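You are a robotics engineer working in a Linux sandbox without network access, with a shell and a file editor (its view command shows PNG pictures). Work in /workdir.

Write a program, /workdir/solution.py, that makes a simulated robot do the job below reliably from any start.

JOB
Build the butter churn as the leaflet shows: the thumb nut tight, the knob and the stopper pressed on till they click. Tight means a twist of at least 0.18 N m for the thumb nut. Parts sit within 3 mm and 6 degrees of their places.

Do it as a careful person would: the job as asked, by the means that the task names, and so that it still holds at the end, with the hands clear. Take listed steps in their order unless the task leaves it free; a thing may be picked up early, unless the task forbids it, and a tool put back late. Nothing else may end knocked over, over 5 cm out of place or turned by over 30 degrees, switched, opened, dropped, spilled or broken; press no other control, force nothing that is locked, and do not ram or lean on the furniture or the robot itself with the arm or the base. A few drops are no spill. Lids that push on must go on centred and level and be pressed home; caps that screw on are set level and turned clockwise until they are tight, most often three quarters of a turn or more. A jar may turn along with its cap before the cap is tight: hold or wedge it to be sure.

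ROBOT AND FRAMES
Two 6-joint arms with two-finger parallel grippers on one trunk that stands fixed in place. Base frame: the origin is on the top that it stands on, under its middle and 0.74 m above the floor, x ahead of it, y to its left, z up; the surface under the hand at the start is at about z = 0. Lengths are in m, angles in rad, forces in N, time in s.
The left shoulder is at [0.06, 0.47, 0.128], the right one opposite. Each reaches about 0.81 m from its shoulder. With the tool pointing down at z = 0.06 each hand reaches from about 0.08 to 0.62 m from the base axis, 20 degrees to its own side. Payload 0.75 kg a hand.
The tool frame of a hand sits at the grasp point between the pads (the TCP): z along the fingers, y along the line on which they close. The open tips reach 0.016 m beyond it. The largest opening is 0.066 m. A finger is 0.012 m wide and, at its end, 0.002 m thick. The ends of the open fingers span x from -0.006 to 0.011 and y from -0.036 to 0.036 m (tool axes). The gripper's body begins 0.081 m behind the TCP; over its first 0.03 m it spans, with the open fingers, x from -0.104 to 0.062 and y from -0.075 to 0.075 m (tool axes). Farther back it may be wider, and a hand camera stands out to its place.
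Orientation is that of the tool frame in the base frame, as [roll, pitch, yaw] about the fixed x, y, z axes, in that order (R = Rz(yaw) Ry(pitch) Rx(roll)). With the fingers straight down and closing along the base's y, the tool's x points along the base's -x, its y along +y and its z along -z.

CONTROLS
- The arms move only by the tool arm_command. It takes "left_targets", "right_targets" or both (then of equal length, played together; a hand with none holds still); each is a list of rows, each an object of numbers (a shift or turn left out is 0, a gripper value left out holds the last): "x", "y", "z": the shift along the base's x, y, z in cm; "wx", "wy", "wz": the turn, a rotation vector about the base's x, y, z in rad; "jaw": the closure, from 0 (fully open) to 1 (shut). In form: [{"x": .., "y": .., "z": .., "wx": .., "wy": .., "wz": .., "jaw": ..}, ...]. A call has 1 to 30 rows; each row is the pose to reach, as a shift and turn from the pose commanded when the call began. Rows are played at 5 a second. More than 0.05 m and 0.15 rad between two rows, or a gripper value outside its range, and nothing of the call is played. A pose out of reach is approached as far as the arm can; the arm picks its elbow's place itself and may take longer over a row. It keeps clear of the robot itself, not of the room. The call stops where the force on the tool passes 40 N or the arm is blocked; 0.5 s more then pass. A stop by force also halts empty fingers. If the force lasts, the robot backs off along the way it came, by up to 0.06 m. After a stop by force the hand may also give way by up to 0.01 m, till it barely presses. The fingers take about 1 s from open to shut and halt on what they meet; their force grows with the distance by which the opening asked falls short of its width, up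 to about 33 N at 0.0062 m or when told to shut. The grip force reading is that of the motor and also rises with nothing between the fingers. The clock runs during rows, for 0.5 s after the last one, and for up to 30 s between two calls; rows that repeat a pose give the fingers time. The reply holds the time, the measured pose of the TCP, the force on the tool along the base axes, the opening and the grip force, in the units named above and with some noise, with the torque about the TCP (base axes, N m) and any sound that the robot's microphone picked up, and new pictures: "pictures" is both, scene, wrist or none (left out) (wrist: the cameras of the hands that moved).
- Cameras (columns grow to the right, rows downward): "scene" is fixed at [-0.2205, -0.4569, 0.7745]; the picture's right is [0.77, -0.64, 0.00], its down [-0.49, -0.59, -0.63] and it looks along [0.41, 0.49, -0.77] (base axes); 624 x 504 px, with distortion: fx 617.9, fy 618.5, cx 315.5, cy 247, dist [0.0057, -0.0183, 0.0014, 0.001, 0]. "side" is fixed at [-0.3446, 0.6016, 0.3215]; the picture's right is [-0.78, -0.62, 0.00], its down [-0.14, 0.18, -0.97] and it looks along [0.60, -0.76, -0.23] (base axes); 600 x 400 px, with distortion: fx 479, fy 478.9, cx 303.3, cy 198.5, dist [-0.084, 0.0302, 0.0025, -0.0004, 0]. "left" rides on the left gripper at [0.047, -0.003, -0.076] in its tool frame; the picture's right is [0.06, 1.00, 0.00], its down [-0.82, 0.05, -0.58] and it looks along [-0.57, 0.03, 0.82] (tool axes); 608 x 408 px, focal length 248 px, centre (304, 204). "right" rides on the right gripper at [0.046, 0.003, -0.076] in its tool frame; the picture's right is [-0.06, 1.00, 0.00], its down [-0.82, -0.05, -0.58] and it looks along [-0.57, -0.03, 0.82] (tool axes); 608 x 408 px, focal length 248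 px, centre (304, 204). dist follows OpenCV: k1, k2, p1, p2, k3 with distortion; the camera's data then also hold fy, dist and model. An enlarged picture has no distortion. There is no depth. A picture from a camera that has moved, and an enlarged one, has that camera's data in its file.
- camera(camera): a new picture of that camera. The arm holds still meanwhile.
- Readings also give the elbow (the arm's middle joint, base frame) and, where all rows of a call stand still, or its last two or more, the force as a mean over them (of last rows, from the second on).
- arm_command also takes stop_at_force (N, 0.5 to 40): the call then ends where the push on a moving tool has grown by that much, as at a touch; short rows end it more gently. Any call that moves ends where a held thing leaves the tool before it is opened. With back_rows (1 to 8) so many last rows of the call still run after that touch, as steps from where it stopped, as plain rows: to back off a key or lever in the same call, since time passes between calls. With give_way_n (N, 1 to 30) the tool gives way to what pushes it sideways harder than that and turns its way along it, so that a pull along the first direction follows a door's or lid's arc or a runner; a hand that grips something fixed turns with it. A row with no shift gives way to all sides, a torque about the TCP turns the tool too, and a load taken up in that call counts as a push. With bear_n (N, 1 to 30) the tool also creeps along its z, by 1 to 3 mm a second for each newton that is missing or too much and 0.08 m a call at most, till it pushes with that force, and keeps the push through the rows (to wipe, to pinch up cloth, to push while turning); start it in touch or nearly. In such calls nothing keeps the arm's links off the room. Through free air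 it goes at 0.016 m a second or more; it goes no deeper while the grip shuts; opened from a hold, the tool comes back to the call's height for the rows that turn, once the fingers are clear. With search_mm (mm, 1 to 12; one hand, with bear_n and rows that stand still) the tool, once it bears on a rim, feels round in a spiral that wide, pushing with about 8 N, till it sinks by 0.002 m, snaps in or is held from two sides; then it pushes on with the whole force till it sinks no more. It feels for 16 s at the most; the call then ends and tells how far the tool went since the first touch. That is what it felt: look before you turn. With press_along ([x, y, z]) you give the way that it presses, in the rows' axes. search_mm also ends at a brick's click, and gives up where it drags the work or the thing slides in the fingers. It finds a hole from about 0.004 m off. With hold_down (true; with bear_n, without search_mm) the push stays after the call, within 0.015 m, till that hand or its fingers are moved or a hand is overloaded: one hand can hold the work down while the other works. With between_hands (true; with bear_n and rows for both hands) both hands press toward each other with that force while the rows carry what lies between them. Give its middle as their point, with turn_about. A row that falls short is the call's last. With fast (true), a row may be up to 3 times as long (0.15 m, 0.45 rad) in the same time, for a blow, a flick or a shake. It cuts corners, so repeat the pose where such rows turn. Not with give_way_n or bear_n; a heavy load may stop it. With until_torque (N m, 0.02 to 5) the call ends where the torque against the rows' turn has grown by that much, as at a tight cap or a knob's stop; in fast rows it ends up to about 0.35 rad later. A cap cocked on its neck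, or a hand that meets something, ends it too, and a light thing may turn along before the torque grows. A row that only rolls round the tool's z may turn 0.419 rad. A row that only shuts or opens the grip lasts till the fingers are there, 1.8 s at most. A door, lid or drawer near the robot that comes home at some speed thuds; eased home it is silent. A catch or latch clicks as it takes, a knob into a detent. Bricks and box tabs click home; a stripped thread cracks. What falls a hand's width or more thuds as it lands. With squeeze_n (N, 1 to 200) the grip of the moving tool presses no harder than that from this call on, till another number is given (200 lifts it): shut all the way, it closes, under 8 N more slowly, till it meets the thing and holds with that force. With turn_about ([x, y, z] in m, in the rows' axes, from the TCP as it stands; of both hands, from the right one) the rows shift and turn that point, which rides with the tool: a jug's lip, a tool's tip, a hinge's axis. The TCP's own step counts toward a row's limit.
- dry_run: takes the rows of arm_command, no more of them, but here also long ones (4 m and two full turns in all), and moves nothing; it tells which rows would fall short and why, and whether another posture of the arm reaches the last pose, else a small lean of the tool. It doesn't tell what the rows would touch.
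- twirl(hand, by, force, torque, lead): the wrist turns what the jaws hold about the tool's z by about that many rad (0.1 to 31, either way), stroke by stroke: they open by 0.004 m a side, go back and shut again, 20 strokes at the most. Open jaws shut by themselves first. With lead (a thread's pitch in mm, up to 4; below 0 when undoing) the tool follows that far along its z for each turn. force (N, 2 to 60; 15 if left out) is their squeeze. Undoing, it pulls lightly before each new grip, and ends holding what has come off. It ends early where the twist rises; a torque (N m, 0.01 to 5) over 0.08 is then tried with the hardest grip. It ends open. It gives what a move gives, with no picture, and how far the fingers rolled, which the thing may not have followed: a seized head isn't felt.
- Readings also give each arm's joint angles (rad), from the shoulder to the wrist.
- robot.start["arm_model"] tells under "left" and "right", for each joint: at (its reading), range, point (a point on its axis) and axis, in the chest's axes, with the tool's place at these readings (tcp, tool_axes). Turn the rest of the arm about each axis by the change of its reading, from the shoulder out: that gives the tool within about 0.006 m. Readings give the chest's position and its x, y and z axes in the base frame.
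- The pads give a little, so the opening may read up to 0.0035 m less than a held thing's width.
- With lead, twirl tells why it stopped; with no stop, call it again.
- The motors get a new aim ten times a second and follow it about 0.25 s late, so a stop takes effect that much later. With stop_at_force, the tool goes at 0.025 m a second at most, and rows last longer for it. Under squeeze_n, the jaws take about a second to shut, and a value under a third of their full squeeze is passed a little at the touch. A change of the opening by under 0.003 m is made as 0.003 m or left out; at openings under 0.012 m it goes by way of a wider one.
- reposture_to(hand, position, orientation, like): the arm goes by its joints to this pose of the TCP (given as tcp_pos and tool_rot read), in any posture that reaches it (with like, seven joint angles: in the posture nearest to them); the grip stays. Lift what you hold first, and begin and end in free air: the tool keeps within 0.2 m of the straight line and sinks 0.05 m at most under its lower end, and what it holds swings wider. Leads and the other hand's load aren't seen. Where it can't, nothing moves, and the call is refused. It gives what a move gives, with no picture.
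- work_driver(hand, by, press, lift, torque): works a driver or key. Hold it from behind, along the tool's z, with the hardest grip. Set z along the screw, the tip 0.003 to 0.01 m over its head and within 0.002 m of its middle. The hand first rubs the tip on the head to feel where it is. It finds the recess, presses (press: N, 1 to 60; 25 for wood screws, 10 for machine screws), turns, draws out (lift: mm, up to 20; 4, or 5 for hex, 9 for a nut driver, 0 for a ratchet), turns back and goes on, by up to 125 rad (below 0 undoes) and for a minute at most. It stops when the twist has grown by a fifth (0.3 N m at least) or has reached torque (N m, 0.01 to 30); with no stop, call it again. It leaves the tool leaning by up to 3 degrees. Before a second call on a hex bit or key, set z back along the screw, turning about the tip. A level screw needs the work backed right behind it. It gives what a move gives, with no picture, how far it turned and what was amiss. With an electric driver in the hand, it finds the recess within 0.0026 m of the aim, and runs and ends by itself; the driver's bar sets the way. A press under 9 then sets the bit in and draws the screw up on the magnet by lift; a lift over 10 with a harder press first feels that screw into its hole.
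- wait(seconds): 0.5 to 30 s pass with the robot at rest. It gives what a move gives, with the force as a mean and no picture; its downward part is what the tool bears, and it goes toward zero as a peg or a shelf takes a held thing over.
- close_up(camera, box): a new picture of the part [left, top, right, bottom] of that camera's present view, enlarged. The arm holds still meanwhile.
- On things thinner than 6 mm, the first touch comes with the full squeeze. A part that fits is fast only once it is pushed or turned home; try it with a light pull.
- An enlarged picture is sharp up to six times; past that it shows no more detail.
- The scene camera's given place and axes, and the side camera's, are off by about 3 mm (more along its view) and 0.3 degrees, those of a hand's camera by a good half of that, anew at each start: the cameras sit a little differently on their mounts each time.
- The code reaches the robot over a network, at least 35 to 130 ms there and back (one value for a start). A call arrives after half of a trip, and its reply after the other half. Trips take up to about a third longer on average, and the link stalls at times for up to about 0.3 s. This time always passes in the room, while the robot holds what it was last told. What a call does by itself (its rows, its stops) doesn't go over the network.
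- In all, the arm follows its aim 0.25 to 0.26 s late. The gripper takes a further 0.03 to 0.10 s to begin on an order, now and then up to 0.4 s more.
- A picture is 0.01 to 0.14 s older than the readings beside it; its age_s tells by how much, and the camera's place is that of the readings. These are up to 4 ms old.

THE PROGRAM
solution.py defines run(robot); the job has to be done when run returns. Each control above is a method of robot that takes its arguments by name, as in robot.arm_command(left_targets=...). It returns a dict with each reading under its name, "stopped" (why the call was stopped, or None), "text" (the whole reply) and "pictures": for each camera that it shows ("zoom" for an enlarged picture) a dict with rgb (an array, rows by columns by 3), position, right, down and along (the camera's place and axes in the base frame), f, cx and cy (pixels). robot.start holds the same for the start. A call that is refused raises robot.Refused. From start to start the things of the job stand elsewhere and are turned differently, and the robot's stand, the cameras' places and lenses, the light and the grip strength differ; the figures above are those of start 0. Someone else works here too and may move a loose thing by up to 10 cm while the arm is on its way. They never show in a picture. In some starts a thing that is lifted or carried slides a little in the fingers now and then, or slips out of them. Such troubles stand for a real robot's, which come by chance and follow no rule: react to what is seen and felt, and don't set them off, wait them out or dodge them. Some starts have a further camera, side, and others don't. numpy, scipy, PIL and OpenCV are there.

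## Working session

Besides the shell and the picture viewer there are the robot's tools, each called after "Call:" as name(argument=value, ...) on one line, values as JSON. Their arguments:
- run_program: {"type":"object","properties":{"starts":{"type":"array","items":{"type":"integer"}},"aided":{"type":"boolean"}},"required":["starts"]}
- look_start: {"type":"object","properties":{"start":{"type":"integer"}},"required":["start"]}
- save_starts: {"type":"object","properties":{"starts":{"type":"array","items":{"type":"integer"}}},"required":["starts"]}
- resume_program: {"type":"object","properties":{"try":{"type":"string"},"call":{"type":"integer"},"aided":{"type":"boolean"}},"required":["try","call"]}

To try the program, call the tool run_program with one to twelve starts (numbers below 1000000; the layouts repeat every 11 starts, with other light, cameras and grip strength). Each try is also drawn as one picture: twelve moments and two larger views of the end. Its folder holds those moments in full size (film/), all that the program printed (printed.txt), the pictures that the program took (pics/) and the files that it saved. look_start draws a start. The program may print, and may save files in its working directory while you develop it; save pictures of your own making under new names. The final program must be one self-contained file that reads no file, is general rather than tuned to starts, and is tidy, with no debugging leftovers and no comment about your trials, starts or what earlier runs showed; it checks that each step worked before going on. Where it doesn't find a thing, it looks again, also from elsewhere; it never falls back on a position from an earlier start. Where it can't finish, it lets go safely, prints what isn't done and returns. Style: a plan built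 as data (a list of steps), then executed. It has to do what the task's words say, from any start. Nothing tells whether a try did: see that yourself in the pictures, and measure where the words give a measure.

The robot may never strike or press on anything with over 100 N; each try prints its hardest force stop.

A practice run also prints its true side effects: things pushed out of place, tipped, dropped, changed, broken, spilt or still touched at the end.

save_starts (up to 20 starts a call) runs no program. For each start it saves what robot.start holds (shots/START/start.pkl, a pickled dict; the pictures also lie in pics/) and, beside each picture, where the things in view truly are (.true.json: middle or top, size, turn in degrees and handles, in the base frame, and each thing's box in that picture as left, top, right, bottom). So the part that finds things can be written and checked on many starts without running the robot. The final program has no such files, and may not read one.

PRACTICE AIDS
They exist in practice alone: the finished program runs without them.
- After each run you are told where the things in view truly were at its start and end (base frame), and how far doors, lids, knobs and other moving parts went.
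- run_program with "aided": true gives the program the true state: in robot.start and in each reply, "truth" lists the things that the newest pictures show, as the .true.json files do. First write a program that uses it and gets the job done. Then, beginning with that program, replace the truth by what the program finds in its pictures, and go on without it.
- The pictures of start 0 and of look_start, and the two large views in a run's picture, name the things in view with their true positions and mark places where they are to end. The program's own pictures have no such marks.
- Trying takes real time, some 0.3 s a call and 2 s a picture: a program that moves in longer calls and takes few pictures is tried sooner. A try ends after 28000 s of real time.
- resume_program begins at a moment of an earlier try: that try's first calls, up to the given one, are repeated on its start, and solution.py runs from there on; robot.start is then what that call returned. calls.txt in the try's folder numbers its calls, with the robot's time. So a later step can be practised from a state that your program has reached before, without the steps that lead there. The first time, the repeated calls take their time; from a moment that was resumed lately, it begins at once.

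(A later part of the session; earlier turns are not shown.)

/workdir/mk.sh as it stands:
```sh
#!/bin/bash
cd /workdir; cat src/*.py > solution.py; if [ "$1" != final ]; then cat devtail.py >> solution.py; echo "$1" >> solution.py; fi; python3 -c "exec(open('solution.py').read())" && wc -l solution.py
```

```bash
cd /workdir && sed -n '/== crank/,/== washer/p' runs/019_start102/debug.txt | cut -c1-150 | head -70; sed -n '/== crank/,/== washer/p' runs/019_start107/debug.txt | grep "held\|GATE" | cut -c1-150
```

```text
== crank #421 t 556.3 offsets [ 0.   0.2  0.2  1.6  0.7 -0.4]
     #429 crank s20 0.65/454 d [ 0.2 -0.3 -0.7] err [-5  0  0] tilt 0/1.1 yaw -0
     #429 crank s2 0.65/452 d [-0.  -0.  -0.1] err [-5  0  0] tilt 0/1.2 yaw -0
    trim [-0.2  1.1] -> [-0.2  1.1] in 0
     #431 crank s5 0.68/456 d [-0.3 -0.2 -0.6] err [-6  0 -1] tilt 0/1.1 yaw -0
   align tol 2.5 miss [-0.2  0.9] above 1.5 rot [0.3 0.1 0.1]
    trim [-1.9  0.9] -> [-0.2 -0.1] in 1
     #434 crank s5 0.67/459 d [ 0.3 -0.1 -0.2] err [-5  0 -1] tilt 0/1.2 yaw -0
   align tol 1.2 miss [ 0.3 -0.4] above 1.6 rot [-0.3 -0.1  0.5]
     #437 held crank s2 0.19/328 NO d [ 1.1 -0.1  0. ] err [-14  -1  -2] tilt 8/0.5 yaw -19
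     #437 held crank s6 0.70/405 d [1.2 0.1 0.5] err [-5  0 -1] tilt 8/6.5 yaw 1
     #442 lid s25 0.79/278 d [ 7.5  9.1 -1.2] err [-7  3 -3] tilt 0/0.6 yaw 2
     #442 lid s2 0.79/278 d [ 0.  0. -0.] err [-7  3 -3] tilt 0/0.7 yaw 2
     #443 shaft s3 0.77/223 d [-0.7  0.7  0.1] err [-6  3 -2] tilt 0/0.2 yaw 1
    trim [0.3 0.6] -> [0.3 0.6] in 0
     #447 held crank s2 0.70/260 d [-0.1  0.2  0.6] err [-6  2 -1] tilt 2/0.9 yaw 1
     #447 shaft s4 0.77/110 d [-0.4 -0.3  0. ] err [-7  2 -2] tilt 0/0.3 yaw 1
   align tol 1.5 miss [-0.1  0.1] above 0.8 rot [0.9 0.1 0.2]
    trim [0.  0.4] -> [0.  0.4] in 0
     #449 held crank s2 0.68/259 d [0.  0.  0.1] err [-6  2 -1] tilt 2/0.7 yaw 0
     #449 shaft s4 0.70/122 d [0.2 0.1 0.1] err [-6  2 -2] tilt 0/0.2 yaw -3
   align tol 0.8 miss [-0.   0.2] above 4.2 rot [ 0.6  0.2 -3.5]
    dip 12.2 -> 13.7 dq [-1 29  4  3 -3 -3]
     #451 held crank s2 0.61/259 d [0.  0.  0.1] err [-6  2 -1] tilt 3/2.1 yaw 0
     #451 held crank s6 0.55/272 d [0.  0.7 4. ] err [-6  3  0] tilt 3/5.7 yaw -0
     #451 shaft s4 0.64/212 d [-0.4  0.3 -0.1] err [-7  3 -2] tilt 0/0.2 yaw -3
   GATE crank/shaft passed by 9.2 in 4 calls
   lower to 146.0 -> 147.0 F [6.0, 11.5, 0.1]
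     #455 crank s6 0.59/441 d [ 0.5 -1.3  0.6] err [-7  2 -1] tilt 4/2.5 yaw 0
CHECK crank [ 0.5 -1.3  0.6]
   stance [20. 18.  9.] place yaw -64
== washer #455 t 597.6 offsets [-0.   0.2  0.2  1.5  0.7 -0.4]
     #413 held crank s2 0.74/358 d [ 0.1  0.8 -0.8] err [ 0  2 -1] tilt 2/0.4 yaw 2
     #413 held crank s6 0.75/358 d [ 0.   0.7 -1.5] err [ 0  2 -2] tilt 2/0.9 yaw 2
     #423 held crank s2 0.71/258 d [0.  0.  0.1] err [-3  6 -2] tilt 1/0.8 yaw 2
     #425 held crank s2 0.63/262 d [0.1 0.1 0.1] err [-3  6 -2] tilt 1/0.1 yaw 2
     #425 held crank s6 0.62/257 d [0.1 0.1 0.1] err [-3  6 -2] tilt 1/0.8 yaw 2
     #427 held crank s2 0.56/262 d [-0.  -0.  -0.1] err [-3  6 -1] tilt 2/1.6 yaw 2
     #427 held crank s6 0.54/272 d [-0.   0.3  2.4] err [-3  7 -2] tilt 2/6.6 yaw 1
   GATE crank/shaft passed by 6.7 in 4 calls
```

```bash
cd /workdir && ./mk.sh ""
```

```text
1942 solution.py
```

Call:
run_program(starts=[200,201,202,203,204,205,206,207,208,209,210,211], aided=true)

```text
start 200: the program ran to its end; ended at 973 s after 678 calls; force stops 0; side effects: none; picture: runs/020_start200/film.png
truly, at the start (base frame, m): churn pot middle [0.201, -0.04, 0.058], turned -78.0 degrees; churn shaft middle [0.276, -0.305, 0.081], turned -90.0 degrees; wooden dasher middle [0.254, 0.222, 0.016], turned -95.0 degrees; blue spacer middle [0.277, -0.195, 0.011], turned -90.0 degrees; wooden dasher middle [0.233, 0.128, 0.016], turned -95.0 degrees; churn lid middle [0.115, 0.212, 0.018], turned -95.0 degrees; white bush middle [0.222, -0.249, 0.014], turned -90.0 degrees; red crank middle [0.095, -0.244, 0.016], turned -90.0 degrees; steel washer middle [0.154, -0.311, 0.016], turned -90.0 degrees; green stopper middle [0.141, 0.112, 0.016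], turned -95.0 degrees; thumb nut middle [0.157, -0.244, 0.012], turned -90.0 degrees; black knob middle [0.162, -0.187, 0.021], turned -90.0 degrees; napkin middle [0.315, 0.443, 0.02], its own corners [[0.324, 0.457, 0.001], [0.218, 0.387, 0.003], [0.215, 0.483, 0.008], [0.319, 0.418, 0.054]], 19% lying open; shaft tray middle [0.187, -0.249, 0.011], turned -90.0 degrees; dasher tray middle [0.168, 0.182, 0.007], turned -95.0 degrees; churn leaflet middle [0.459, -0.035, 0.133], turned -86.0 degrees
truly, at the end (base frame, m): churn pot middle [0.2, -0.042, 0.058], turned -78.0 degrees; churn shaft middle [0.199, -0.041, 0.097], turned 76.0 degrees; wooden dasher middle [0.2, -0.041, 0.055], turned 81.0 degrees; wooden dasher middle [0.199, -0.041, 0.093], turned 136.0 degrees; churn lid middle [0.199, -0.041, 0.122], turned 34.0 degrees; white bush middle [0.199, -0.041, 0.134], turned -102.0 degrees; red crank middle [0.199, -0.014, 0.156], turned 89.0 degrees; green stopper middle [0.228, -0.022, 0.126], turned -73.0 degrees; thumb nut middle [0.199, -0.04, 0.167], turned -23.0 degrees; black knob middle [0.162, -0.186, 0.021], turned -92.0 degrees; shaft tray middle [0.186, -0.25, 0.011], turned -91.0 degrees; dasher tray middle [0.168, 0.182, 0.007], turned -95.0 degrees; napkin middle [0.315, 0.443, 0.02], its own corners [[0.324, 0.457, 0.001], [0.218, 0.387, 0.003], [0.215, 0.483, 0.008], [0.319, 0.418, 0.054]], 19% lying open; churn leaflet middle [0.459, -0.035, 0.133], turned -86.0 degrees
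SETBACK knob #605: the crank isn't seen under the knob
SETBACK knob #620: the crank isn't seen under the knob
SETBACK knob #635: the crank isn't seen under the knob
SETBACK knob #653: the crank isn't seen under the knob
SETBACK knob #668: the crank isn't seen under the knob
Not done: knob (the crank isn't seen under the knob).
end #678 t 973.2

start 201: the program ran to its end; ended at 785 s after 588 calls; force stops 0; side effects: none; picture: runs/020_start201/film.png
truly, at the start (base frame, m): churn pot middle [0.17, -0.044, 0.058], turned -74.0 degrees; churn shaft middle [0.255, -0.327, 0.081], turned -95.0 degrees; wooden dasher middle [0.243, 0.233, 0.016], turned -91.0 degrees; blue spacer middle [0.265, -0.218, 0.011], turned -95.0 degrees; wooden dasher middle [0.229, 0.137, 0.016], turned -91.0 degrees; churn lid middle [0.106, 0.212, 0.018], turned -91.0 degrees; white bush middle [0.205, -0.268, 0.014], turned -95.0 degrees; red crank middle [0.079, -0.252, 0.016], turned -95.0 degrees; steel washer middle [0.133, -0.323, 0.016], turned -95.0 degrees; green stopper middle [0.139, 0.114, 0.016], turned -91.0 degrees; thumb nut middle [0.141, -0.257, 0.012], turned -95.0 degrees; black knob middle [0.151, -0.2, 0.021], turned -95.0 degrees; napkin middle [0.315, 0.443, 0.02], its own corners [[0.324, 0.457, 0.001], [0.218, 0.387, 0.003], [0.215, 0.483, 0.008], [0.319, 0.418, 0.054]], 19% lying open; shaft tray middle [0.17, -0.264, 0.011], turned -95.0 degrees; churn leaflet middle [0.481, -0.033, 0.133], turned -83.0 degrees
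truly, at the end (base frame, m): churn pot middle [0.203, -0.044, 0.058], turned -75.0 degrees; churn shaft middle [0.203, -0.045, 0.097], turned -120.0 degrees; wooden dasher middle [0.203, -0.045, 0.055], turned 1.0 degrees; blue spacer middle [0.203, -0.045, 0.074], turned -32.0 degrees; wooden dasher middle [0.203, -0.045, 0.093], turned -60.0 degrees; churn lid middle [0.202, -0.045, 0.122], turned 9.0 degrees; white bush middle [0.203, -0.045, 0.134], turned -91.0 degrees; red crank middle [0.217, -0.068, 0.155], turned -60.0 degrees; steel washer middle [0.201, -0.042, 0.168], turned -179.0 degrees; green stopper middle [0.237, -0.04, 0.126], turned -46.0 degrees; thumb nut middle [0.141, -0.257, 0.012], turned -95.0 degrees; black knob middle [0.151, -0.201, 0.021], turned -95.0 degrees; shaft tray middle [0.17, -0.265, 0.011], turned -95.0 degrees; dasher tray middle [0.16, 0.186, 0.007], turned -91.0 degrees; napkin middle [0.315, 0.443, 0.02], its own corners [[0.324, 0.457, 0.001], [0.218, 0.387, 0.003], [0.215, 0.483, 0.008], [0.319, 0.418, 0.054]], 19% lying open; spice box middle [0.306, 0.397, -0.165], turned -90.0 degrees
SLIDE right [163. -40. 116.] [40.  0.  0.]
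SETBACK washer #535: the washer has slipped out
SETBACK washer #548: the washer isn't down on its seat
SETBACK washer #558: the washer isn't down on its seat
SETBACK washer #568: the washer isn't down on its seat
SETBACK washer #578: the washer isn't down on its seat
Not done: washer, nut, knob (the washer isn't down on its seat).
end #588 t 784.8

start 202: the program ran to its end; ended at 1077 s after 702 calls; force stops 0; side effects: none; picture: runs/020_start202/film.png
truly, at the start (base frame, m): churn pot middle [0.196, -0.047, 0.058], turned -100.0 degrees; churn shaft middle [0.256, -0.321, 0.081], turned -92.0 degrees; wooden dasher middle [0.257, 0.24, 0.016], turned -89.0 degrees; blue spacer middle [0.26, -0.211, 0.011], turned -92.0 degrees; wooden dasher middle [0.246, 0.144, 0.016], turned -89.0 degrees; churn lid middle [0.12, 0.215, 0.018], turned -89.0 degrees; white bush middle [0.203, -0.264, 0.014], turned -92.0 degrees; red crank middle [0.076, -0.255, 0.016], turned -92.0 degrees; steel washer middle [0.134, -0.323, 0.016], turned -92.0 degrees; green stopper middle [0.157, 0.119, 0.016], turned -89.0 degrees; thumb nut middle [0.138, -0.257, 0.012], turned -92.0 degrees; black knob middle [0.146, -0.2, 0.021], turned -92.0 degrees; napkin middle [0.315, 0.443, 0.02], its own corners [[0.324, 0.457, 0.001], [0.218, 0.387, 0.003], [0.215, 0.483, 0.008], [0.319, 0.418, 0.054]], 19% lying open; dasher tray middle [0.176, 0.191, 0.007], turned -89.0 degrees; shaft tray middle [0.168, -0.263, 0.011], turned -92.0 degrees
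truly, at the end (base frame, m): churn pot middle [0.195, -0.047, 0.058], turned -101.0 degrees; churn shaft middle [0.195, -0.046, 0.097], turned 24.0 degrees; wooden dasher middle [0.195, -0.047, 0.055], turned 84.0 degrees; blue spacer middle [0.195, -0.046, 0.074], turned 110.0 degrees; wooden dasher middle [0.195, -0.046, 0.093], turned 144.0 degrees; churn lid middle [0.195, -0.046, 0.122], turned 17.0 degrees; white bush middle [0.195, -0.045, 0.134], turned -95.0 degrees; red crank middle [0.192, -0.019, 0.156], turned 96.0 degrees; steel washer middle [0.194, -0.045, 0.158], turned 57.0 degrees; green stopper middle [0.229, -0.036, 0.126], turned -41.0 degrees; thumb nut middle [0.195, -0.044, 0.167], turned -139.0 degrees; black knob middle [0.168, 0.072, 0.016], turned 151.0 degrees; shaft tray middle [0.167, -0.263, 0.011], turned -92.0 degrees; dasher tray middle [0.176, 0.191, 0.007], turned -89.0 degrees; napkin middle [0.315, 0.443, 0.02], its own corners [[0.324, 0.457, 0.001], [0.218, 0.387, 0.003], [0.215, 0.483, 0.008], [0.319, 0.418, 0.054]], 19% lying open; churn leaflet middle [0.48, -0.058, 0.133], turned -88.0 degrees
SETBACK knob #651: the knob isn't seen on the churn
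SETBACK knob #661: the knob isn't seen on the churn
SETBACK knob #672: the knob isn't seen on the churn
SETBACK knob #682: the knob isn't seen on the churn
SETBACK knob #692: the knob isn't seen on the churn
Not done: knob (the knob isn't seen on the churn).
end #702 t 1077.2

start 203: the program ran to its end; ended at 1248 s after 868 calls; force stops 0; side effects: none; picture: runs/020_start203/film.png
truly, at the start (base frame, m): churn pot middle [0.202, -0.045, 0.058], turned -81.0 degrees; churn shaft middle [0.275, -0.311, 0.081], turned -92.0 degrees; wooden dasher middle [0.255, 0.23, 0.016], turned -90.0 degrees; blue spacer middle [0.279, -0.201, 0.011], turned -92.0 degrees; wooden dasher middle [0.243, 0.134, 0.016], turned -90.0 degrees; churn lid middle [0.118, 0.207, 0.018], turned -90.0 degrees; white bush middle [0.222, -0.254, 0.014], turned -92.0 degrees; red crank middle [0.096, -0.245, 0.016], turned -92.0 degrees; steel washer middle [0.153, -0.314, 0.016], turned -92.0 degrees; green stopper middle [0.153, 0.11, 0.016], turned -90.0 degrees; thumb nut middle [0.158, -0.247, 0.012], turned -92.0 degrees; black knob middle [0.165, -0.19, 0.021], turned -92.0 degrees; napkin middle [0.315, 0.443, 0.02], its own corners [[0.324, 0.457, 0.001], [0.218, 0.387, 0.003], [0.215, 0.483, 0.008], [0.319, 0.418, 0.054]], 19% lying open; shaft tray middle [0.187, -0.253, 0.011], turned -92.0 degrees
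truly, at the end (base frame, m): churn pot middle [0.201, -0.044, 0.058], turned -83.0 degrees; churn shaft middle [0.2, -0.043, 0.097], turned 78.0 degrees; wooden dasher middle [0.201, -0.044, 0.055], turned 79.0 degrees; blue spacer middle [0.201, -0.043, 0.074], turned 119.0 degrees; wooden dasher middle [0.2, -0.043, 0.093], turned 17.0 degrees; churn lid middle [0.199, -0.044, 0.122], turned 29.0 degrees; white bush middle [0.199, -0.044, 0.134], turned -71.0 degrees; red crank middle [0.199, -0.017, 0.156], turned 90.0 degrees; green stopper middle [0.23, -0.027, 0.126], turned -48.0 degrees; thumb nut middle [0.199, -0.043, 0.167], turned -34.0 degrees; black knob middle [0.165, -0.192, 0.021], turned -93.0 degrees; shaft tray middle [0.187, -0.253, 0.011], turned -92.0 degrees; dasher tray middle [0.173, 0.182, 0.007], turned -90.0 degrees; napkin middle [0.315, 0.443, 0.02], its own corners [[0.324, 0.457, 0.001], [0.218, 0.387, 0.003], [0.215, 0.483, 0.008], [0.319, 0.418, 0.054]], 19% lying open; churn leaflet middle [0.453, -0.022, 0.133], turned -93.0 degrees
MISSING ['washer']
SETBACK knob #799: the crank isn't seen under the knob
SETBACK knob #814: the crank isn't seen under the knob
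SETBACK knob #829: the crank isn't seen under the knob
SETBACK knob #844: the crank isn't seen under the knob
SETBACK knob #858: the crank isn't seen under the knob
Not done: knob (the crank isn't seen under the knob).
end #868 t 1247.9

start 204: the program ran to its end; ended at 1113 s after 701 calls; force stops 0; side effects: none; picture: runs/020_start204/film.png
truly, at the start (base frame, m): churn pot middle [0.195, -0.045, 0.058], turned -70.0 degrees; churn shaft middle [0.26, -0.314, 0.081], turned -89.0 degrees; wooden dasher middle [0.242, 0.242, 0.016], turned -89.0 degrees; blue spacer middle [0.257, -0.204, 0.011], turned -89.0 degrees; wooden dasher middle [0.232, 0.145, 0.016], turned -89.0 degrees; churn lid middle [0.106, 0.216, 0.018], turned -89.0 degrees; white bush middle [0.204, -0.261, 0.014], turned -89.0 degrees; red crank middle [0.077, -0.26, 0.016], turned -89.0 degrees; steel washer middle [0.138, -0.324, 0.016], turned -89.0 degrees; green stopper middle [0.142, 0.12, 0.016], turned -89.0 degrees; thumb nut middle [0.139, -0.257, 0.012], turned -89.0 degrees; black knob middle [0.142, -0.2, 0.021], turned -89.0 degrees; churn leaflet middle [0.464, -0.069, 0.133], turned -99.0 degrees; dasher tray middle [0.161, 0.192, 0.007], turned -89.0 degrees; shaft tray middle [0.169, -0.262, 0.011], turned -89.0 degrees
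truly, at the end (base frame, m): churn pot middle [0.193, -0.047, 0.058], turned -72.0 degrees; churn shaft middle [0.192, -0.045, 0.097], turned 23.0 degrees; wooden dasher middle [0.192, -0.046, 0.055], turned 83.0 degrees; wooden dasher middle [0.192, -0.045, 0.093], turned 83.0 degrees; churn lid middle [0.192, -0.045, 0.122], turned 34.0 degrees; white bush middle [0.192, -0.045, 0.134], turned -96.0 degrees; red crank middle [0.189, -0.018, 0.156], turned 95.0 degrees; green stopper middle [0.221, -0.026, 0.126], turned -53.0 degrees; thumb nut middle [0.192, -0.043, 0.167], turned -7.0 degrees; black knob middle [0.187, 0.012, 0.17], turned -84.0 degrees; shaft tray middle [0.168, -0.262, 0.011], turned -89.0 degrees; dasher tray middle [0.161, 0.192, 0.007], turned -89.0 degrees; napkin middle [0.315, 0.443, 0.02], its own corners [[0.324, 0.457, 0.001], [0.218, 0.387, 0.003], [0.215, 0.483, 0.008], [0.319, 0.418, 0.054]], 19% lying open; churn leaflet middle [0.464, -0.069, 0.133], turned -99.0 degrees; spice box middle [0.306, 0.397, -0.165], turned -90.0 degrees
end #701 t 1113.4

start 205: the program ran to its end; ended at 1160 s after 739 calls; force stops 0; side effects: none; picture: runs/020_start205/film.png
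truly, at the start (base frame, m): churn pot middle [0.202, -0.053, 0.058], turned -84.0 degrees; churn shaft middle [0.257, -0.328, 0.081], turned -93.0 degrees; wooden dasher middle [0.255, 0.23, 0.016], turned -90.0 degrees; blue spacer middle [0.262, -0.218, 0.011], turned -93.0 degrees; wooden dasher middle [0.243, 0.134, 0.016], turned -90.0 degrees; churn lid middle [0.118, 0.207, 0.018], turned -90.0 degrees; white bush middle [0.205, -0.27, 0.014], turned -93.0 degrees; red crank middle [0.078, -0.26, 0.016], turned -93.0 degrees; steel washer middle [0.135, -0.329, 0.016], turned -93.0 degrees; green stopper middle [0.153, 0.11, 0.016], turned -90.0 degrees; thumb nut middle [0.14, -0.262, 0.012], turned -93.0 degrees; black knob middle [0.148, -0.205, 0.021], turned -93.0 degrees; napkin middle [0.315, 0.443, 0.02], its own corners [[0.324, 0.457, 0.001], [0.218, 0.387, 0.003], [0.215, 0.483, 0.008], [0.319, 0.418, 0.054]], 19% lying open; shaft tray middle [0.17, -0.269, 0.011], turned -93.0 degrees; churn leaflet middle [0.457, -0.077, 0.133], turned -90.0 degrees
truly, at the end (base frame, m): churn pot middle [0.214, -0.054, 0.058], turned -79.0 degrees; churn shaft middle [0.213, -0.053, 0.097], turned 19.0 degrees; wooden dasher middle [0.214, -0.054, 0.055], turned 78.0 degrees; wooden dasher middle [0.213, -0.053, 0.093], turned 140.0 degrees; churn lid middle [0.213, -0.053, 0.122], turned 36.0 degrees; white bush middle [0.213, -0.053, 0.134], turned -102.0 degrees; red crank middle [0.212, -0.026, 0.156], turned 91.0 degrees; green stopper middle [0.241, -0.033, 0.126], turned -43.0 degrees; thumb nut middle [0.212, -0.052, 0.167], turned -31.0 degrees; black knob middle [0.145, -0.207, 0.021], turned -93.0 degrees; shaft tray middle [0.169, -0.269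, 0.011], turned -93.0 degrees; dasher tray middle [0.173, 0.182, 0.007], turned -90.0 degrees; napkin middle [0.315, 0.443, 0.02], its own corners [[0.324, 0.457, 0.001], [0.218, 0.387, 0.003], [0.215, 0.483, 0.008], [0.319, 0.418, 0.054]], 19% lying open; churn leaflet middle [0.457, -0.077, 0.133], turned -90.0 degrees; spice box middle [0.306, 0.397, -0.165], turned -90.0 degrees
SLIDE right [186. -42. 116.] [17.  0.  0.]
SETBACK knob #672: the crank isn't seen under the knob
SETBACK knob #687: the crank isn't seen under the knob
SETBACK knob #701: the crank isn't seen under the knob
SETBACK knob #715: the crank isn't seen under the knob
SETBACK knob #729: the crank isn't seen under the knob
Not done: knob (the crank isn't seen under the knob).
end #739 t 1160.1

start 206: the program ran to its end; ended at 991 s after 687 calls; force stops 0; side effects: none; picture: runs/020_start206/film.png
truly, at the start (base frame, m): churn pot middle [0.17, -0.037, 0.058], turned -115.0 degrees; churn shaft middle [0.262, -0.311, 0.081], turned -92.0 degrees; wooden dasher middle [0.238, 0.238, 0.016], turned -90.0 degrees; blue spacer middle [0.265, -0.201, 0.011], turned -92.0 degrees; wooden dasher middle [0.226, 0.142, 0.016], turned -90.0 degrees; churn lid middle [0.101, 0.215, 0.018], turned -90.0 degrees; white bush middle [0.208, -0.255, 0.014], turned -92.0 degrees; red crank middle [0.082, -0.246, 0.016], turned -92.0 degrees; steel washer middle [0.14, -0.314, 0.016], turned -92.0 degrees; green stopper middle [0.136, 0.118, 0.016], turned -90.0 degrees; thumb nut middle [0.144, -0.248, 0.012], turned -92.0 degrees; black knob middle [0.15, -0.191, 0.021], turned -92.0 degrees; churn leaflet middle [0.451, -0.037, 0.133], turned -84.0 degrees; dasher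 tray middle [0.156, 0.19, 0.007], turned -90.0 degrees; shaft tray middle [0.173, -0.254, 0.011], turned -92.0 degrees
truly, at the end (base frame, m): churn pot middle [0.201, -0.039, 0.058], turned -115.0 degrees; churn shaft middle [0.2, -0.039, 0.097], turned 74.0 degrees; wooden dasher middle [0.2, -0.039, 0.055], turned 73.0 degrees; blue spacer middle [0.2, -0.039, 0.074], turned 108.0 degrees; wooden dasher middle [0.2, -0.039, 0.093], turned 72.0 degrees; churn lid middle [0.199, -0.039, 0.122], turned 13.0 degrees; white bush middle [0.199, -0.039, 0.134], turned -106.0 degrees; red crank middle [0.201, -0.012, 0.156], turned 87.0 degrees; steel washer middle [0.2, -0.038, 0.158], turned 56.0 degrees; green stopper middle [0.233, -0.032, 0.126], turned -71.0 degrees; thumb nut middle [0.199, -0.038, 0.167], turned -68.0 degrees; black knob middle [0.118, -0.279, 0.021], turned -93.0 degrees; shaft tray middle [0.173, -0.254, 0.011], turned -92.0 degrees; dasher tray middle [0.156, 0.19, 0.007], turned -90.0 degrees; napkin middle [0.315, 0.443, 0.02], its own corners [[0.324, 0.457, 0.001], [0.218, 0.387, 0.003], [0.215, 0.483, 0.008], [0.319, 0.418, 0.054]], 19% lying open; churn leaflet middle [0.451, -0.037, 0.133], turned -84.0 degrees
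SLIDE right [166. -34. 116.] [37.  0.  0.]
SETBACK knob #608: the crank isn't seen under the knob
SETBACK knob #623: the crank isn't seen under the knob
SETBACK knob #638: the crank isn't seen under the knob
SETBACK knob #658: the crank isn't seen under the knob
SETBACK knob #677: the crank isn't seen under the knob
Not done: knob (the crank isn't seen under the knob).
end #687 t 991.2

start 207: the program ran to its end; ended at 1048 s after 722 calls; force stops 0; side effects: none; picture: runs/020_start207/film.png
truly, at the start (base frame, m): churn pot middle [0.198, -0.051, 0.058], turned -91.0 degrees; churn shaft middle [0.263, -0.306, 0.081], turned -88.0 degrees; wooden dasher middle [0.256, 0.233, 0.016], turned -92.0 degrees; blue spacer middle [0.26, -0.196, 0.011], turned -88.0 degrees; wooden dasher middle [0.24, 0.137, 0.016], turned -92.0 degrees; churn lid middle [0.118, 0.215, 0.018], turned -92.0 degrees; white bush middle [0.206, -0.252, 0.014], turned -88.0 degrees; red crank middle [0.079, -0.252, 0.016], turned -88.0 degrees; steel washer middle [0.141, -0.316, 0.016], turned -88.0 degrees; green stopper middle [0.149, 0.117, 0.016], turned -92.0 degrees; thumb nut middle [0.141, -0.249, 0.012], turned -88.0 degrees; black knob middle [0.145, -0.192, 0.021], turned -88.0 degrees; churn leaflet middle [0.484, -0.052, 0.133], turned -94.0 degrees; dasher tray middle [0.172, 0.188, 0.007], turned -92.0 degrees; shaft tray middle [0.171, -0.253, 0.011], turned -88.0 degrees
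truly, at the end (base frame, m): churn pot middle [0.196, -0.05, 0.058], turned -92.0 degrees; churn shaft middle [0.196, -0.049, 0.097], turned 80.0 degrees; wooden dasher middle [0.196, -0.05, 0.055], turned 80.0 degrees; blue spacer middle [0.196, -0.05, 0.074], turned 123.0 degrees; wooden dasher middle [0.196, -0.049, 0.093], turned 80.0 degrees; churn lid middle [0.195, -0.049, 0.122], turned 15.0 degrees; white bush middle [0.195, -0.049, 0.134], turned -100.0 degrees; red crank middle [0.194, -0.022, 0.156], turned 92.0 degrees; steel washer middle [0.195, -0.048, 0.158], turned 67.0 degrees; green stopper middle [0.229, -0.04, 0.126], turned -45.0 degrees; thumb nut middle [0.195, -0.048, 0.167], turned -1.0 degrees; black knob middle [0.145, -0.192, 0.021], turned -95.0 degrees; shaft tray middle [0.171, -0.254, 0.011], turned -88.0 degrees; dasher tray middle [0.172, 0.188, 0.007], turned -92.0 degrees; napkin middle [0.315, 0.443, 0.02], its own corners [[0.324, 0.457, 0.001], [0.218, 0.387, 0.003], [0.215, 0.483, 0.008], [0.319, 0.418, 0.054]], 19% lying open; churn leaflet middle [0.484, -0.052, 0.133], turned -94.0 degrees
SETBACK knob #653: the crank isn't seen under the knob
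SETBACK knob #669: the crank isn't seen under the knob
SETBACK knob #684: the crank isn't seen under the knob
SETBACK knob #698: the crank isn't seen under the knob
SETBACK knob #712: the crank isn't seen under the knob
Not done: knob (the crank isn't seen under the knob).
end #722 t 1048.3

start 208: the program ran to its end; ended at 1134 s after 738 calls; force stops 0; side effects: none; picture: runs/020_start208/film.png
truly, at the start (base frame, m): churn pot middle [0.185, -0.053, 0.058], turned -92.0 degrees; churn shaft middle [0.273, -0.304, 0.081], turned -89.0 degrees; wooden dasher middle [0.248, 0.23, 0.016], turned -91.0 degrees; blue spacer middle [0.271, -0.194, 0.011], turned -89.0 degrees; wooden dasher middle [0.234, 0.134, 0.016], turned -91.0 degrees; churn lid middle [0.11, 0.21, 0.018], turned -91.0 degrees; white bush middle [0.217, -0.25, 0.014], turned -89.0 degrees; red crank middle [0.089, -0.248, 0.016], turned -89.0 degrees; steel washer middle [0.151, -0.313, 0.016], turned -89.0 degrees; green stopper middle [0.143, 0.112, 0.016], turned -91.0 degrees; thumb nut middle [0.151, -0.246, 0.012], turned -89.0 degrees; black knob middle [0.155, -0.189, 0.021], turned -89.0 degrees; churn leaflet middle [0.453, -0.044, 0.133], turned -94.0 degrees; dasher tray middle [0.165, 0.184, 0.007], turned -91.0 degrees; shaft tray middle [0.182, -0.25, 0.011], turned -89.0 degrees
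truly, at the end (base frame, m): churn pot middle [0.226, -0.023, 0.058], turned -89.0 degrees; churn shaft middle [0.225, -0.022, 0.097], turned 78.0 degrees; wooden dasher middle [0.225, -0.023, 0.055], turned 77.0 degrees; blue spacer middle [0.225, -0.023, 0.074], turned 104.0 degrees; wooden dasher middle [0.224, -0.023, 0.093], turned 78.0 degrees; churn lid middle [0.224, -0.023, 0.122], turned 25.0 degrees; white bush middle [0.224, -0.022, 0.134], turned -101.0 degrees; red crank middle [0.224, 0.004, 0.156], turned 91.0 degrees; steel washer middle [0.224, -0.022, 0.158], turned 64.0 degrees; green stopper middle [0.256, -0.008, 0.126], turned -78.0 degrees; thumb nut middle [0.224, -0.021, 0.167], turned -11.0 degrees; black knob middle [0.153, -0.19, 0.021], turned -90.0 degrees; shaft tray middle [0.181, -0.251, 0.011], turned -89.0 degrees; dasher tray middle [0.165, 0.184, 0.007], turned -91.0 degrees; napkin middle [0.315, 0.443, 0.02], its own corners [[0.324, 0.457, 0.001], [0.218, 0.387, 0.003], [0.215, 0.483, 0.008], [0.319, 0.418, 0.054]], 19% lying open; churn leaflet middle [0.453, -0.044, 0.133], turned -94.0 degrees
SLIDE right [190. -57. 116.] [13.  0.  0.]
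SLIDE right [248. -20. 116.] [-26.   0.   0.]
SETBACK knob #667: the crank isn't seen under the knob
SETBACK knob #682: the crank isn't seen under the knob
SETBACK knob #698: the crank isn't seen under the knob
SETBACK knob #713: the crank isn't seen under the knob
SETBACK knob #729: the crank isn't seen under the knob
Not done: knob (the crank isn't seen under the knob).
end #738 t 1134.2

start 209: the program ran to its end; ended at 1079 s after 743 calls; force stops 0; side effects: none; picture: runs/020_start209/film.png
truly, at the start (base frame, m): churn pot middle [0.19, -0.031, 0.058], turned -92.0 degrees; churn shaft middle [0.261, -0.317, 0.081], turned -91.0 degrees; wooden dasher middle [0.243, 0.229, 0.016], turned -92.0 degrees; blue spacer middle [0.263, -0.207, 0.011], turned -91.0 degrees; wooden dasher middle [0.227, 0.133, 0.016], turned -92.0 degrees; churn lid middle [0.105, 0.211, 0.018], turned -92.0 degrees; white bush middle [0.207, -0.261, 0.014], turned -91.0 degrees; red crank middle [0.08, -0.255, 0.016], turned -91.0 degrees; steel washer middle [0.139, -0.322, 0.016], turned -91.0 degrees; green stopper middle [0.136, 0.113, 0.016], turned -92.0 degrees; thumb nut middle [0.142, -0.255, 0.012], turned -91.0 degrees; black knob middle [0.148, -0.198, 0.021], turned -91.0 degrees; churn leaflet middle [0.449, -0.028, 0.133], turned -96.0 degrees; dasher tray middle [0.159, 0.184, 0.007], turned -92.0 degrees; shaft tray middle [0.172, -0.261, 0.011], turned -91.0 degrees
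truly, at the end (base frame, m): churn pot middle [0.201, -0.028, 0.058], turned -95.0 degrees; churn shaft middle [0.201, -0.028, 0.097], turned 8.0 degrees; wooden dasher middle [0.201, -0.028, 0.055], turned 61.0 degrees; blue spacer middle [0.2, -0.028, 0.074], turned 101.0 degrees; wooden dasher middle [0.201, -0.028, 0.093], turned 66.0 degrees; churn lid middle [0.2, -0.029, 0.122], turned 32.0 degrees; white bush middle [0.201, -0.029, 0.134], turned -111.0 degrees; red crank middle [0.204, -0.003, 0.157], turned 81.0 degrees; steel washer middle [0.201, -0.028, 0.158], turned 49.0 degrees; green stopper middle [0.23, -0.011, 0.126], turned -86.0 degrees; thumb nut middle [0.201, -0.028, 0.167], turned -78.0 degrees; black knob middle [0.146, -0.199, 0.021], turned -91.0 degrees; shaft tray middle [0.172, -0.261, 0.011], turned -91.0 degrees; dasher tray middle [0.159, 0.184, 0.007], turned -92.0 degrees; napkin middle [0.315, 0.443, 0.02], its own corners [[0.324, 0.457, 0.001], [0.218, 0.387, 0.003], [0.215, 0.483, 0.008], [0.319, 0.418, 0.054]], 19% lying open; churn leaflet middle [0.449, -0.028, 0.133], turned -96.0 degrees
SLIDE right [186. -29. 116.] [17.  0.  0.]
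SETBACK crank #408: the right arm fell short: stopped in row 6 (right hand): the held thing left the tool; the commanded pose is now the measured one
SETBACK knob #675: the crank isn't seen under the knob
SETBACK knob #690: the crank isn't seen under the knob
SETBACK knob #706: the crank isn't seen under the knob
SETBACK knob #719: the crank isn't seen under the knob
SETBACK knob #733: the crank isn't seen under the knob
Not done: knob (the crank isn't seen under the knob).
end #743 t 1078.5

start 210: the program ran to its end; ended at 1085 s after 745 calls; force stops 0; side effects: none; picture: runs/020_start210/film.png
truly, at the start (base frame, m): churn pot middle [0.19, -0.036, 0.058], turned -80.0 degrees; churn shaft middle [0.26, -0.311, 0.081], turned -88.0 degrees; wooden dasher middle [0.249, 0.24, 0.016], turned -86.0 degrees; blue spacer middle [0.257, -0.201, 0.011], turned -88.0 degrees; wooden dasher middle [0.243, 0.143, 0.016], turned -86.0 degrees; churn lid middle [0.114, 0.208, 0.018], turned -86.0 degrees; white bush middle [0.204, -0.258, 0.014], turned -88.0 degrees; red crank middle [0.077, -0.257, 0.016], turned -88.0 degrees; green stopper middle [0.155, 0.113, 0.016], turned -86.0 degrees; thumb nut middle [0.139, -0.255, 0.012], turned -88.0 degrees; black knob middle [0.142, -0.198, 0.021], turned -88.0 degrees; churn leaflet middle [0.474, -0.05, 0.133], turned -86.0 degrees; dasher tray middle [0.17, 0.186, 0.007], turned -86.0 degrees; shaft tray middle [0.169, -0.259, 0.011], turned -88.0 degrees; marble holder middle [0.235, -0.113, -0.164], turned -90.0 degrees; cup tray middle [0.306, 0.142, -0.168], turned -90.0 degrees
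truly, at the end (base frame, m): churn pot middle [0.204, -0.038, 0.058], turned -81.0 degrees; churn shaft middle [0.204, -0.037, 0.097], turned 79.0 degrees; wooden dasher middle [0.204, -0.038, 0.055], turned 78.0 degrees; blue spacer middle [0.204, -0.037, 0.074], turned 120.0 degrees; wooden dasher middle [0.204, -0.037, 0.093], turned 139.0 degrees; churn lid middle [0.203, -0.037, 0.122], turned 32.0 degrees; white bush middle [0.203, -0.037, 0.134], turned -102.0 degrees; red crank middle [0.203, -0.01, 0.156], turned 91.0 degrees; green stopper middle [0.233, -0.019, 0.126], turned -72.0 degrees; thumb nut middle [0.203, -0.036, 0.167], turned -23.0 degrees; black knob middle [0.141, -0.197, 0.021], turned -88.0 degrees; shaft tray middle [0.169, -0.259, 0.011], turned -88.0 degrees; dasher tray middle [0.17, 0.186, 0.007], turned -86.0 degrees; napkin middle [0.315, 0.443, 0.02], its own corners [[0.324, 0.457, 0.001], [0.218, 0.387, 0.003], [0.215, 0.483, 0.008], [0.319, 0.418, 0.054]], 19% lying open; churn leaflet middle [0.474, -0.05, 0.133], turned -86.0 degrees; spice box middle [0.306, 0.397, -0.165], turned -90.0 degrees
SLIDE right [186. -34. 116.] [17.  0.  0.]
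SETBACK knob #674: the crank isn't seen under the knob
SETBACK knob #689: the crank isn't seen under the knob
SETBACK knob #705: the crank isn't seen under the knob
SETBACK knob #721: the crank isn't seen under the knob
SETBACK knob #735: the crank isn't seen under the knob
Not done: knob (the crank isn't seen under the knob).
end #745 t 1084.8

start 211: the program ran to its end; ended at 1226 s after 815 calls; force stops 0; side effects: none; picture: runs/020_start211/film.png
truly, at the start (base frame, m): churn pot middle [0.201, -0.04, 0.058], turned -78.0 degrees; churn shaft middle [0.276, -0.305, 0.081], turned -90.0 degrees; wooden dasher middle [0.254, 0.222, 0.016], turned -95.0 degrees; blue spacer middle [0.277, -0.195, 0.011], turned -90.0 degrees; wooden dasher middle [0.233, 0.128, 0.016], turned -95.0 degrees; churn lid middle [0.115, 0.212, 0.018], turned -95.0 degrees; white bush middle [0.222, -0.249, 0.014], turned -90.0 degrees; red crank middle [0.095, -0.244, 0.016], turned -90.0 degrees; steel washer middle [0.154, -0.311, 0.016], turned -90.0 degrees; green stopper middle [0.141, 0.112, 0.016], turned -95.0 degrees; thumb nut middle [0.157, -0.244, 0.012], turned -90.0 degrees; black knob middle [0.162, -0.187, 0.021], turned -90.0 degrees; napkin middle [0.315, 0.443, 0.02], its own corners [[0.324, 0.457, 0.001], [0.218, 0.387, 0.003], [0.215, 0.483, 0.008], [0.319, 0.418, 0.054]], 19% lying open; shaft tray middle [0.187, -0.249, 0.011], turned -90.0 degrees; churn leaflet middle [0.459, -0.035, 0.133], turned -86.0 degrees; spice box middle [0.306, 0.397, -0.165], turned -90.0 degrees
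truly, at the end (base frame, m): churn pot middle [0.2, -0.042, 0.058], turned -78.0 degrees; churn shaft middle [0.199, -0.041, 0.097], turned 77.0 degrees; wooden dasher middle [0.2, -0.041, 0.055], turned 77.0 degrees; wooden dasher middle [0.2, -0.041, 0.093], turned 137.0 degrees; churn lid middle [0.199, -0.042, 0.122], turned 26.0 degrees; white bush middle [0.199, -0.041, 0.134], turned -162.0 degrees; red crank middle [0.199, -0.014, 0.156], turned 89.0 degrees; green stopper middle [0.23, -0.026, 0.126], turned -67.0 degrees; thumb nut middle [0.198, -0.04, 0.167], turned -3.0 degrees; black knob middle [0.162, -0.188, 0.021], turned -94.0 degrees; shaft tray middle [0.186, -0.25, 0.011], turned -91.0 degrees; dasher tray middle [0.168, 0.182, 0.007], turned -95.0 degrees; napkin middle [0.315, 0.443, 0.02], its own corners [[0.324, 0.457, 0.001], [0.218, 0.387, 0.003], [0.215, 0.483, 0.008], [0.319, 0.418, 0.054]], 19% lying open; churn leaflet middle [0.459, -0.035, 0.133], turned -86.0 degrees; spice box middle [0.306, 0.397, -0.165], turned -90.0 degrees
SETBACK crank #501: the crank isn't down on its seat
SETBACK knob #746: the crank isn't seen under the knob
SETBACK knob #760: the crank isn't seen under the knob
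SETBACK knob #775: the crank isn't seen under the knob
SETBACK knob #790: the crank isn't seen under the knob
SETBACK knob #805: the crank isn't seen under the knob
Not done: knob (the crank isn't seen under the knob).
end #815 t 1226.1
```

```bash
cd /workdir; for s in 200 205 204 202; do echo "--- $s"; sed -n '/== knob/,$p' runs/020_start$s/debug.txt | cut -c1-150 | awk '/SETBACK/{print; exit} {print}' | tail -n +9 | head -48; done
```

```text
--- 200
   align tol 1.2 miss [-0.2  0.5] above 0.1 rot [-0.3  0.3 -0.4]
     #591 held knob s2 0.74/159 d [-0.8  0.1  0.7] err [ 3 -3  0] tilt 0/1.4
     #591 held knob s6 0.81/160 d [-0.8  0.1  0.7] err [ 3 -3  0] tilt 0/2.2
     #591 held knob s6 0.80/160 d [-0.8  0.1  5.6] err [ 3 -3 -1] tilt 0/2.2
     #591 held knob s6 0.79/159 d [-0.7  0.1 10.6] err [ 3 -3 -1] tilt 0/2.3
     #591 held knob s6 0.49/168 d [-0.8  0.1 11.2] err [ 2 -3 -5] tilt 0/0.8
     #591 held knob s6 0.34/221 NO d [ 1.7 -1.8 10.4] err [  3  -6 -11] tilt 0/9.1
     #596 lid s25 0.56/209 d [0.3 0.9 0.4] err [ 3 -5 -2] tilt 0/0.5 yaw -4
     #596 lid s2 0.56/209 d [ 0.  0. -0.] err [ 3 -5 -2] tilt 0/0.5 yaw -4
     #597 crank s3 0.67/236 d [0.4 1.9 1.3] err [ 4 -3  1] tilt 1/1.0 yaw -0
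    trim [ 0.1 -1. ] -> [0.3 0.6] in 2
     #603 held knob s2 0.76/153 d [ 0.  -0.1 -0.2] err [ 3 -5 -1] tilt 2/0.9
     #603 crank s4 0.42/32 d [0.  0.3 0.1] err [ 2 -3  1] tilt 1/0.0 yaw 3
   align tol 1.5 miss [-3.4  1.4] above -1.3 rot [ 0.9  0.2 -0.2]
    trim [-3.4  1.4] -> [0.3 0.4] in 1
     #605 held knob s2 0.79/154 d [ 0. -0.  0.] err [ 4 -4 -1] tilt 3/1.1
     #605 crank s4 0.00/0 NO d 
     #605 crank s8 0.25/11 NO d [ 7.  -0.4  0. ] err [12 -3  1] tilt 1/0.0 yaw -2
SETBACK knob #605: the crank isn't seen under the knob
--- 205
   align tol 1.2 miss [ 0.1 -0.3] above -0.1 rot [-0.5  0.8 -0.4]
     #659 held knob s2 0.60/160 d [-0.3  0.   0.3] err [-10   6  -2] tilt 1/0.7
     #659 held knob s6 0.72/159 d [-0.3 -0.1  0.8] err [-9  6 -1] tilt 1/2.4
     #659 held knob s6 0.71/159 d [-0.3 -0.1  5.7] err [-9  6 -1] tilt 1/2.4
     #659 held knob s6 0.45/168 NO d [-0.3 -0.1  6. ] err [-10   6  -6] tilt 1/1.2
     #659 held knob s6 0.36/224 NO d [ 2.1 -2.1  4.7] err [ -9   3 -12] tilt 1/9.8
     #659 held knob s6 0.31/225 NO d [ 2.4 -1.9  9.8] err [ -8   4 -12] tilt 1/7.6
     #664 lid s25 0.68/210 d [ 0.1 -1.   0.9] err [-14   8  -2] tilt 0/0.7 yaw -5
     #664 lid s2 0.68/210 d [0. 0. 0.] err [-14   8  -2] tilt 0/0.7 yaw -5
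     #665 crank s3 0.56/304 d [-1.   2.  -0.3] err [-15  10   0] tilt 1/0.6 yaw 1
    dip -3.2 -> -2.9 dq [ 1 -6 -1 -2  0  1]
    trim [-0.7 -2.6] -> [-0.1 -0.9] in 2
     #672 held knob s2 0.76/151 d [ 0.1 -0.1 -0.2] err [-16   8  -1] tilt 2/0.4
     #672 crank s4 0.00/0 NO d 
     #672 crank s8 0.00/12 NO d [ 0.  0. -0.] err [-13  10  -1] tilt 1/0.0 yaw -4
SETBACK knob #672: the crank isn't seen under the knob
--- 204
   align tol 1.2 miss [-0.4  1.1] above 0.8 rot [-0.5 -0.1  0. ]
     #665 held knob s2 0.75/166 d [ 0.2 -0.2  0.5] err [ 6 -8 -1] tilt 1/1.2
     #665 held knob s6 0.82/166 d [ 0.3 -0.2  0.4] err [ 6 -8 -1] tilt 1/2.0
     #665 held knob s6 0.81/165 d [ 0.3 -0.2  5.4] err [ 6 -8 -1] tilt 1/2.1
     #665 held knob s6 0.49/175 d [ 0.2 -0.2  5.9] err [ 5 -8 -6] tilt 1/1.0
     #665 held knob s6 0.36/213 NO d [ 3.4 -1.   5.4] err [  8  -8 -11] tilt 1/5.5
     #665 held knob s6 0.36/201 NO d [ 3.6 -1.8  6.6] err [  9  -9 -15] tilt 1/0.4
     #670 lid s25 0.54/254 d [-1.2 -0.3  0.9] err [10 -9 -1] tilt 0/0.4 yaw -2
     #670 lid s2 0.54/253 d [ 0. -0.  0.] err [10 -9 -1] tilt 0/0.4 yaw -2
     #671 crank s3 0.50/330 d [0.9 2.3 0.8] err [10 -8  1] tilt 1/0.8 yaw -1
    dip -2.2 -> -1.4 dq [ 2 -3  0 -6  0  4]
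    trim [-1.1  0.3] -> [ 0.5 -0.3] in 1
     #677 held knob s2 0.74/158 d [ 0.  -0.  -0.4] err [ 11 -10  -1] tilt 2/0.5
     #677 crank s4 0.73/103 d [-0.3  0.  -0. ] err [ 9 -8  1] tilt 1/0.3 yaw 1
   align tol 1.5 miss [-1.3  0.1] above -0.4 rot [ 0.4  0.3 -0.2]
    trim [0.1 0. ] -> [0.1 0. ] in 0
     #679 held knob s2 0.77/156 d [ 0. -0. -0.] err [10 -9 -2] tilt 2/0.3
     #679 crank s4 0.67/96 d [-0.   0.3 -0. ] err [ 9 -7  1] tilt 1/0.4 yaw 1
   align tol 0.8 miss [-0.3  0.7] above 3.7 rot [0.3 0.2 0.1]
    dip 11.7 -> 10.6 dq [ 1 24 -4 -1  6  1]
     #681 held knob s2 0.76/159 d [ 0.1 -0.   0.2] err [ 11 -10  -1] tilt 2/1.9
     #681 crank s4 0.70/108 d [-0.7 -0.5  0. ] err [ 9 -8  1] tilt 1/0.1 yaw 0
   GATE knob/crank passed by 6.8 in 4 calls
     #684 knob s8 0.90/244 d [ 0.6  0.7 -7.3] err [10 -9 -1] tilt 1/2.4
CHECK knob [ 0.6  0.7 -0.7]
    dip 1.8 -> 0.5 dq [ 1 -1  4  0 -1  0]
    trim [1.3 0.3] -> [0.2 0.1] in 2
   align tol 1.0 miss [0.2 0.1] above -0.4 rot [0.1 0.7 0. ]
    dip 7.0 -> 7.0 dq [ 0  9  8  0 -7 -1]
PRESS 10 [0.1855, 0.0082, 0.2068] [1.7, 4.0, 13.4]
   #696 SOUND snap
PRESS 14 [0.185, 0.0085, 0.2064] [4.0, 10.6, 19.6]
     #699 knob s8 0.53/282 d [-0.5  1.6 -2.7] err [ 10 -10  -1] tilt 2/1.8
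CHECK knob [-0.5  1.6 -2.7]
   stance [-20.  18.   0.] place yaw -8
end #701 t 1113.4
--- 202
   align tol 1.2 miss [0.1 0.2] above 1.1 rot [-0.1  0.1  0.3]
     #609 held knob s2 0.72/162 d [ 0.1 -0.1  0.6] err [ 1 -4 -1] tilt 1/1.3
     #609 held knob s6 0.77/162 d [ 0.2 -0.1  0.6] err [ 1 -4 -1] tilt 1/2.0
     #609 held knob s6 0.77/162 d [ 0.2 -0.1  5.5] err [ 1 -4 -1] tilt 1/2.1
     #609 held knob s6 0.76/162 d [ 0.2 -0.1 10.5] err [ 1 -4 -1] tilt 1/2.1
     #609 held knob s6 0.36/210 NO d [ 3.5 -0.9  4.7] err [  4  -4 -12] tilt 1/5.4
     #609 held knob s6 0.33/222 NO d [ 3.5 -1.7  6.6] err [  4  -6 -15] tilt 1/3.4
     #614 lid s25 0.55/253 d [-1.2 -0.2  1. ] err [ 3 -5 -1] tilt 0/0.6 yaw 2
     #614 lid s2 0.55/255 d [0. 0. 0.] err [ 3 -5 -1] tilt 0/0.6 yaw 2
     #615 crank s3 0.56/324 d [1.1 2.  1.1] err [ 5 -3  2] tilt 1/0.9 yaw -1
    dip -1.7 -> -4.2 dq [  0 -12   6  -2  -5   2]
    dip 2.5 -> 5.0 dq [ 0  2 13 -3 -8 -1]
    trim [-0.9  0.6] -> [-0.8  0.2] in 1
     #622 held knob s2 0.76/152 d [ 0.  -0.  -0.5] err [ 5 -5 -1] tilt 1/0.2
     #622 crank s4 0.79/117 d [-0.5  0.1 -0. ] err [ 4 -3  2] tilt 1/0.3 yaw 0
   align tol 1.5 miss [-2.5 -0. ] above -2.5 rot [0.2 0.1 0.1]
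    dip -2.5 -> -0.1 dq [ 0 -3  5  1 -3 -2]
    dip -2.5 -> -0.4 dq [ 1  0 -2 -1  1  1]
    trim [-2.3  0. ] -> [0.1 0.1] in 3
     #628 held knob s2 0.79/151 d [-0. -0. -0.] err [ 6 -6 -1] tilt 2/0.4
     #628 crank s4 0.78/95 d [ 0.5 -0.2  0. ] err [ 4 -4  2] tilt 1/0.4 yaw 1
   align tol 1.5 miss [-0.3 -0.7] above -1.1 rot [ 0.2 -0.4  0.3]
    trim [ 0.5 -1.1] -> [ 0.5 -0.1] in 1
     #631 held knob s2 0.76/154 d [ 0.  -0.  -0.1] err [ 5 -6 -1] tilt 1/0.5
     #631 crank s4 0.74/78 d [-0.1  0.4 -0. ] err [ 4 -3  2] tilt 1/0.4 yaw 2
   align tol 0.8 miss [-0.5  0.4] above 2.2 rot [ 0.5  0.  -0. ]
    dip 10.2 -> 5.5 dq [ 0 11  2  4  0 -3]
    RUB sank 0.5
     #634 held knob s2 0.77/148 d [-0.  -0.   0.1] err [ 5 -6 -1] tilt 2/1.3
     #634 crank s4 0.84/56 d [ 0.2  2.2 -0.1] err [ 3 -3  2] tilt 2/0.2 yaw 2
    trim [-0.9  0.9] -> [0.3 0. ] in 1
     #637 held knob s2 0.78/153 d [-0.  0.  0.] err [ 5 -6 -1] tilt 2/0.2
     #637 crank s4 0.79/44 d [ 0.3 -0.1  0. ] err [ 3 -2  2] tilt 2/0.2 yaw 4
   align tol 0.8 miss [-0.7 -0.5] above 4.5 rot [-0.1 -0.2  0.2]
    trim [-0.7 -0.5] -> [-0.   0.7] in 3
     #641 held knob s2 0.79/152 d [-0.  0.  0.] err [ 6 -6 -1] tilt 2/0.3
     #641 crank s4 0.83/23 NO d [ 0.1 -0.5  0. ] err [ 3 -3  2] tilt 2/0.1 yaw 4
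     #641 crank s8 0.77/33 d [ 0.3 -0.1  0. ] err [ 2 -3  2] tilt 2/0.0 yaw 5
   align tol 0.8 miss [-1.6  0.1] above 5.5 rot [ 0.2 -0.2  0.3]
    dip 1.5 -> -0.0 dq [ 0 -1  2  1 -2 -2]
    dip 1.5 -> 5.8 dq [-1 11  1  1  2 -1]
    trim [-1.2  0.5] -> [0.2 0.3] in 1
     #645 held knob s2 0.76/150 d [ 0.  -0.   0.1] err [ 6 -6 -1] tilt 2/1.1
     #645 crank s4 0.30/85 NO d [-3.  -1.4 -0. ] err [-1 -4  2] tilt 2/0.1 yaw 6
     #645 crank s8 0.29/43 NO d [ 1.3  5.9 -0. ] err [1 3 1] tilt 2/0.0 yaw 11
   align tol 0.8 miss [-0.4  0.1] above 0.9 rot [ 0.7 -0.9  0.1]
    dip 8.9 -> 3.4 dq [ 0  7  1  3 -2  0]
    RUB sank 1.5
```

```bash
cd /workdir && cat show.py; python3 show.py 20 200:597 200:603 200:605r 205:672r 204:677 202:645
```

```text
# show.py run start:n[r] ...   (r = raw)
exec(open('/workdir/dev.py').read())
run=int(sys.argv[1]); I=[]
for a in sys.argv[2:]:
    st,ns=a.split(':')
    for n in ns.split(','): I.append(shown(run,int(st),int(n.rstrip('r')),draw=not n.endswith('r')))
sheet(I,'a',2 if len(I)<=6 else 3)
```

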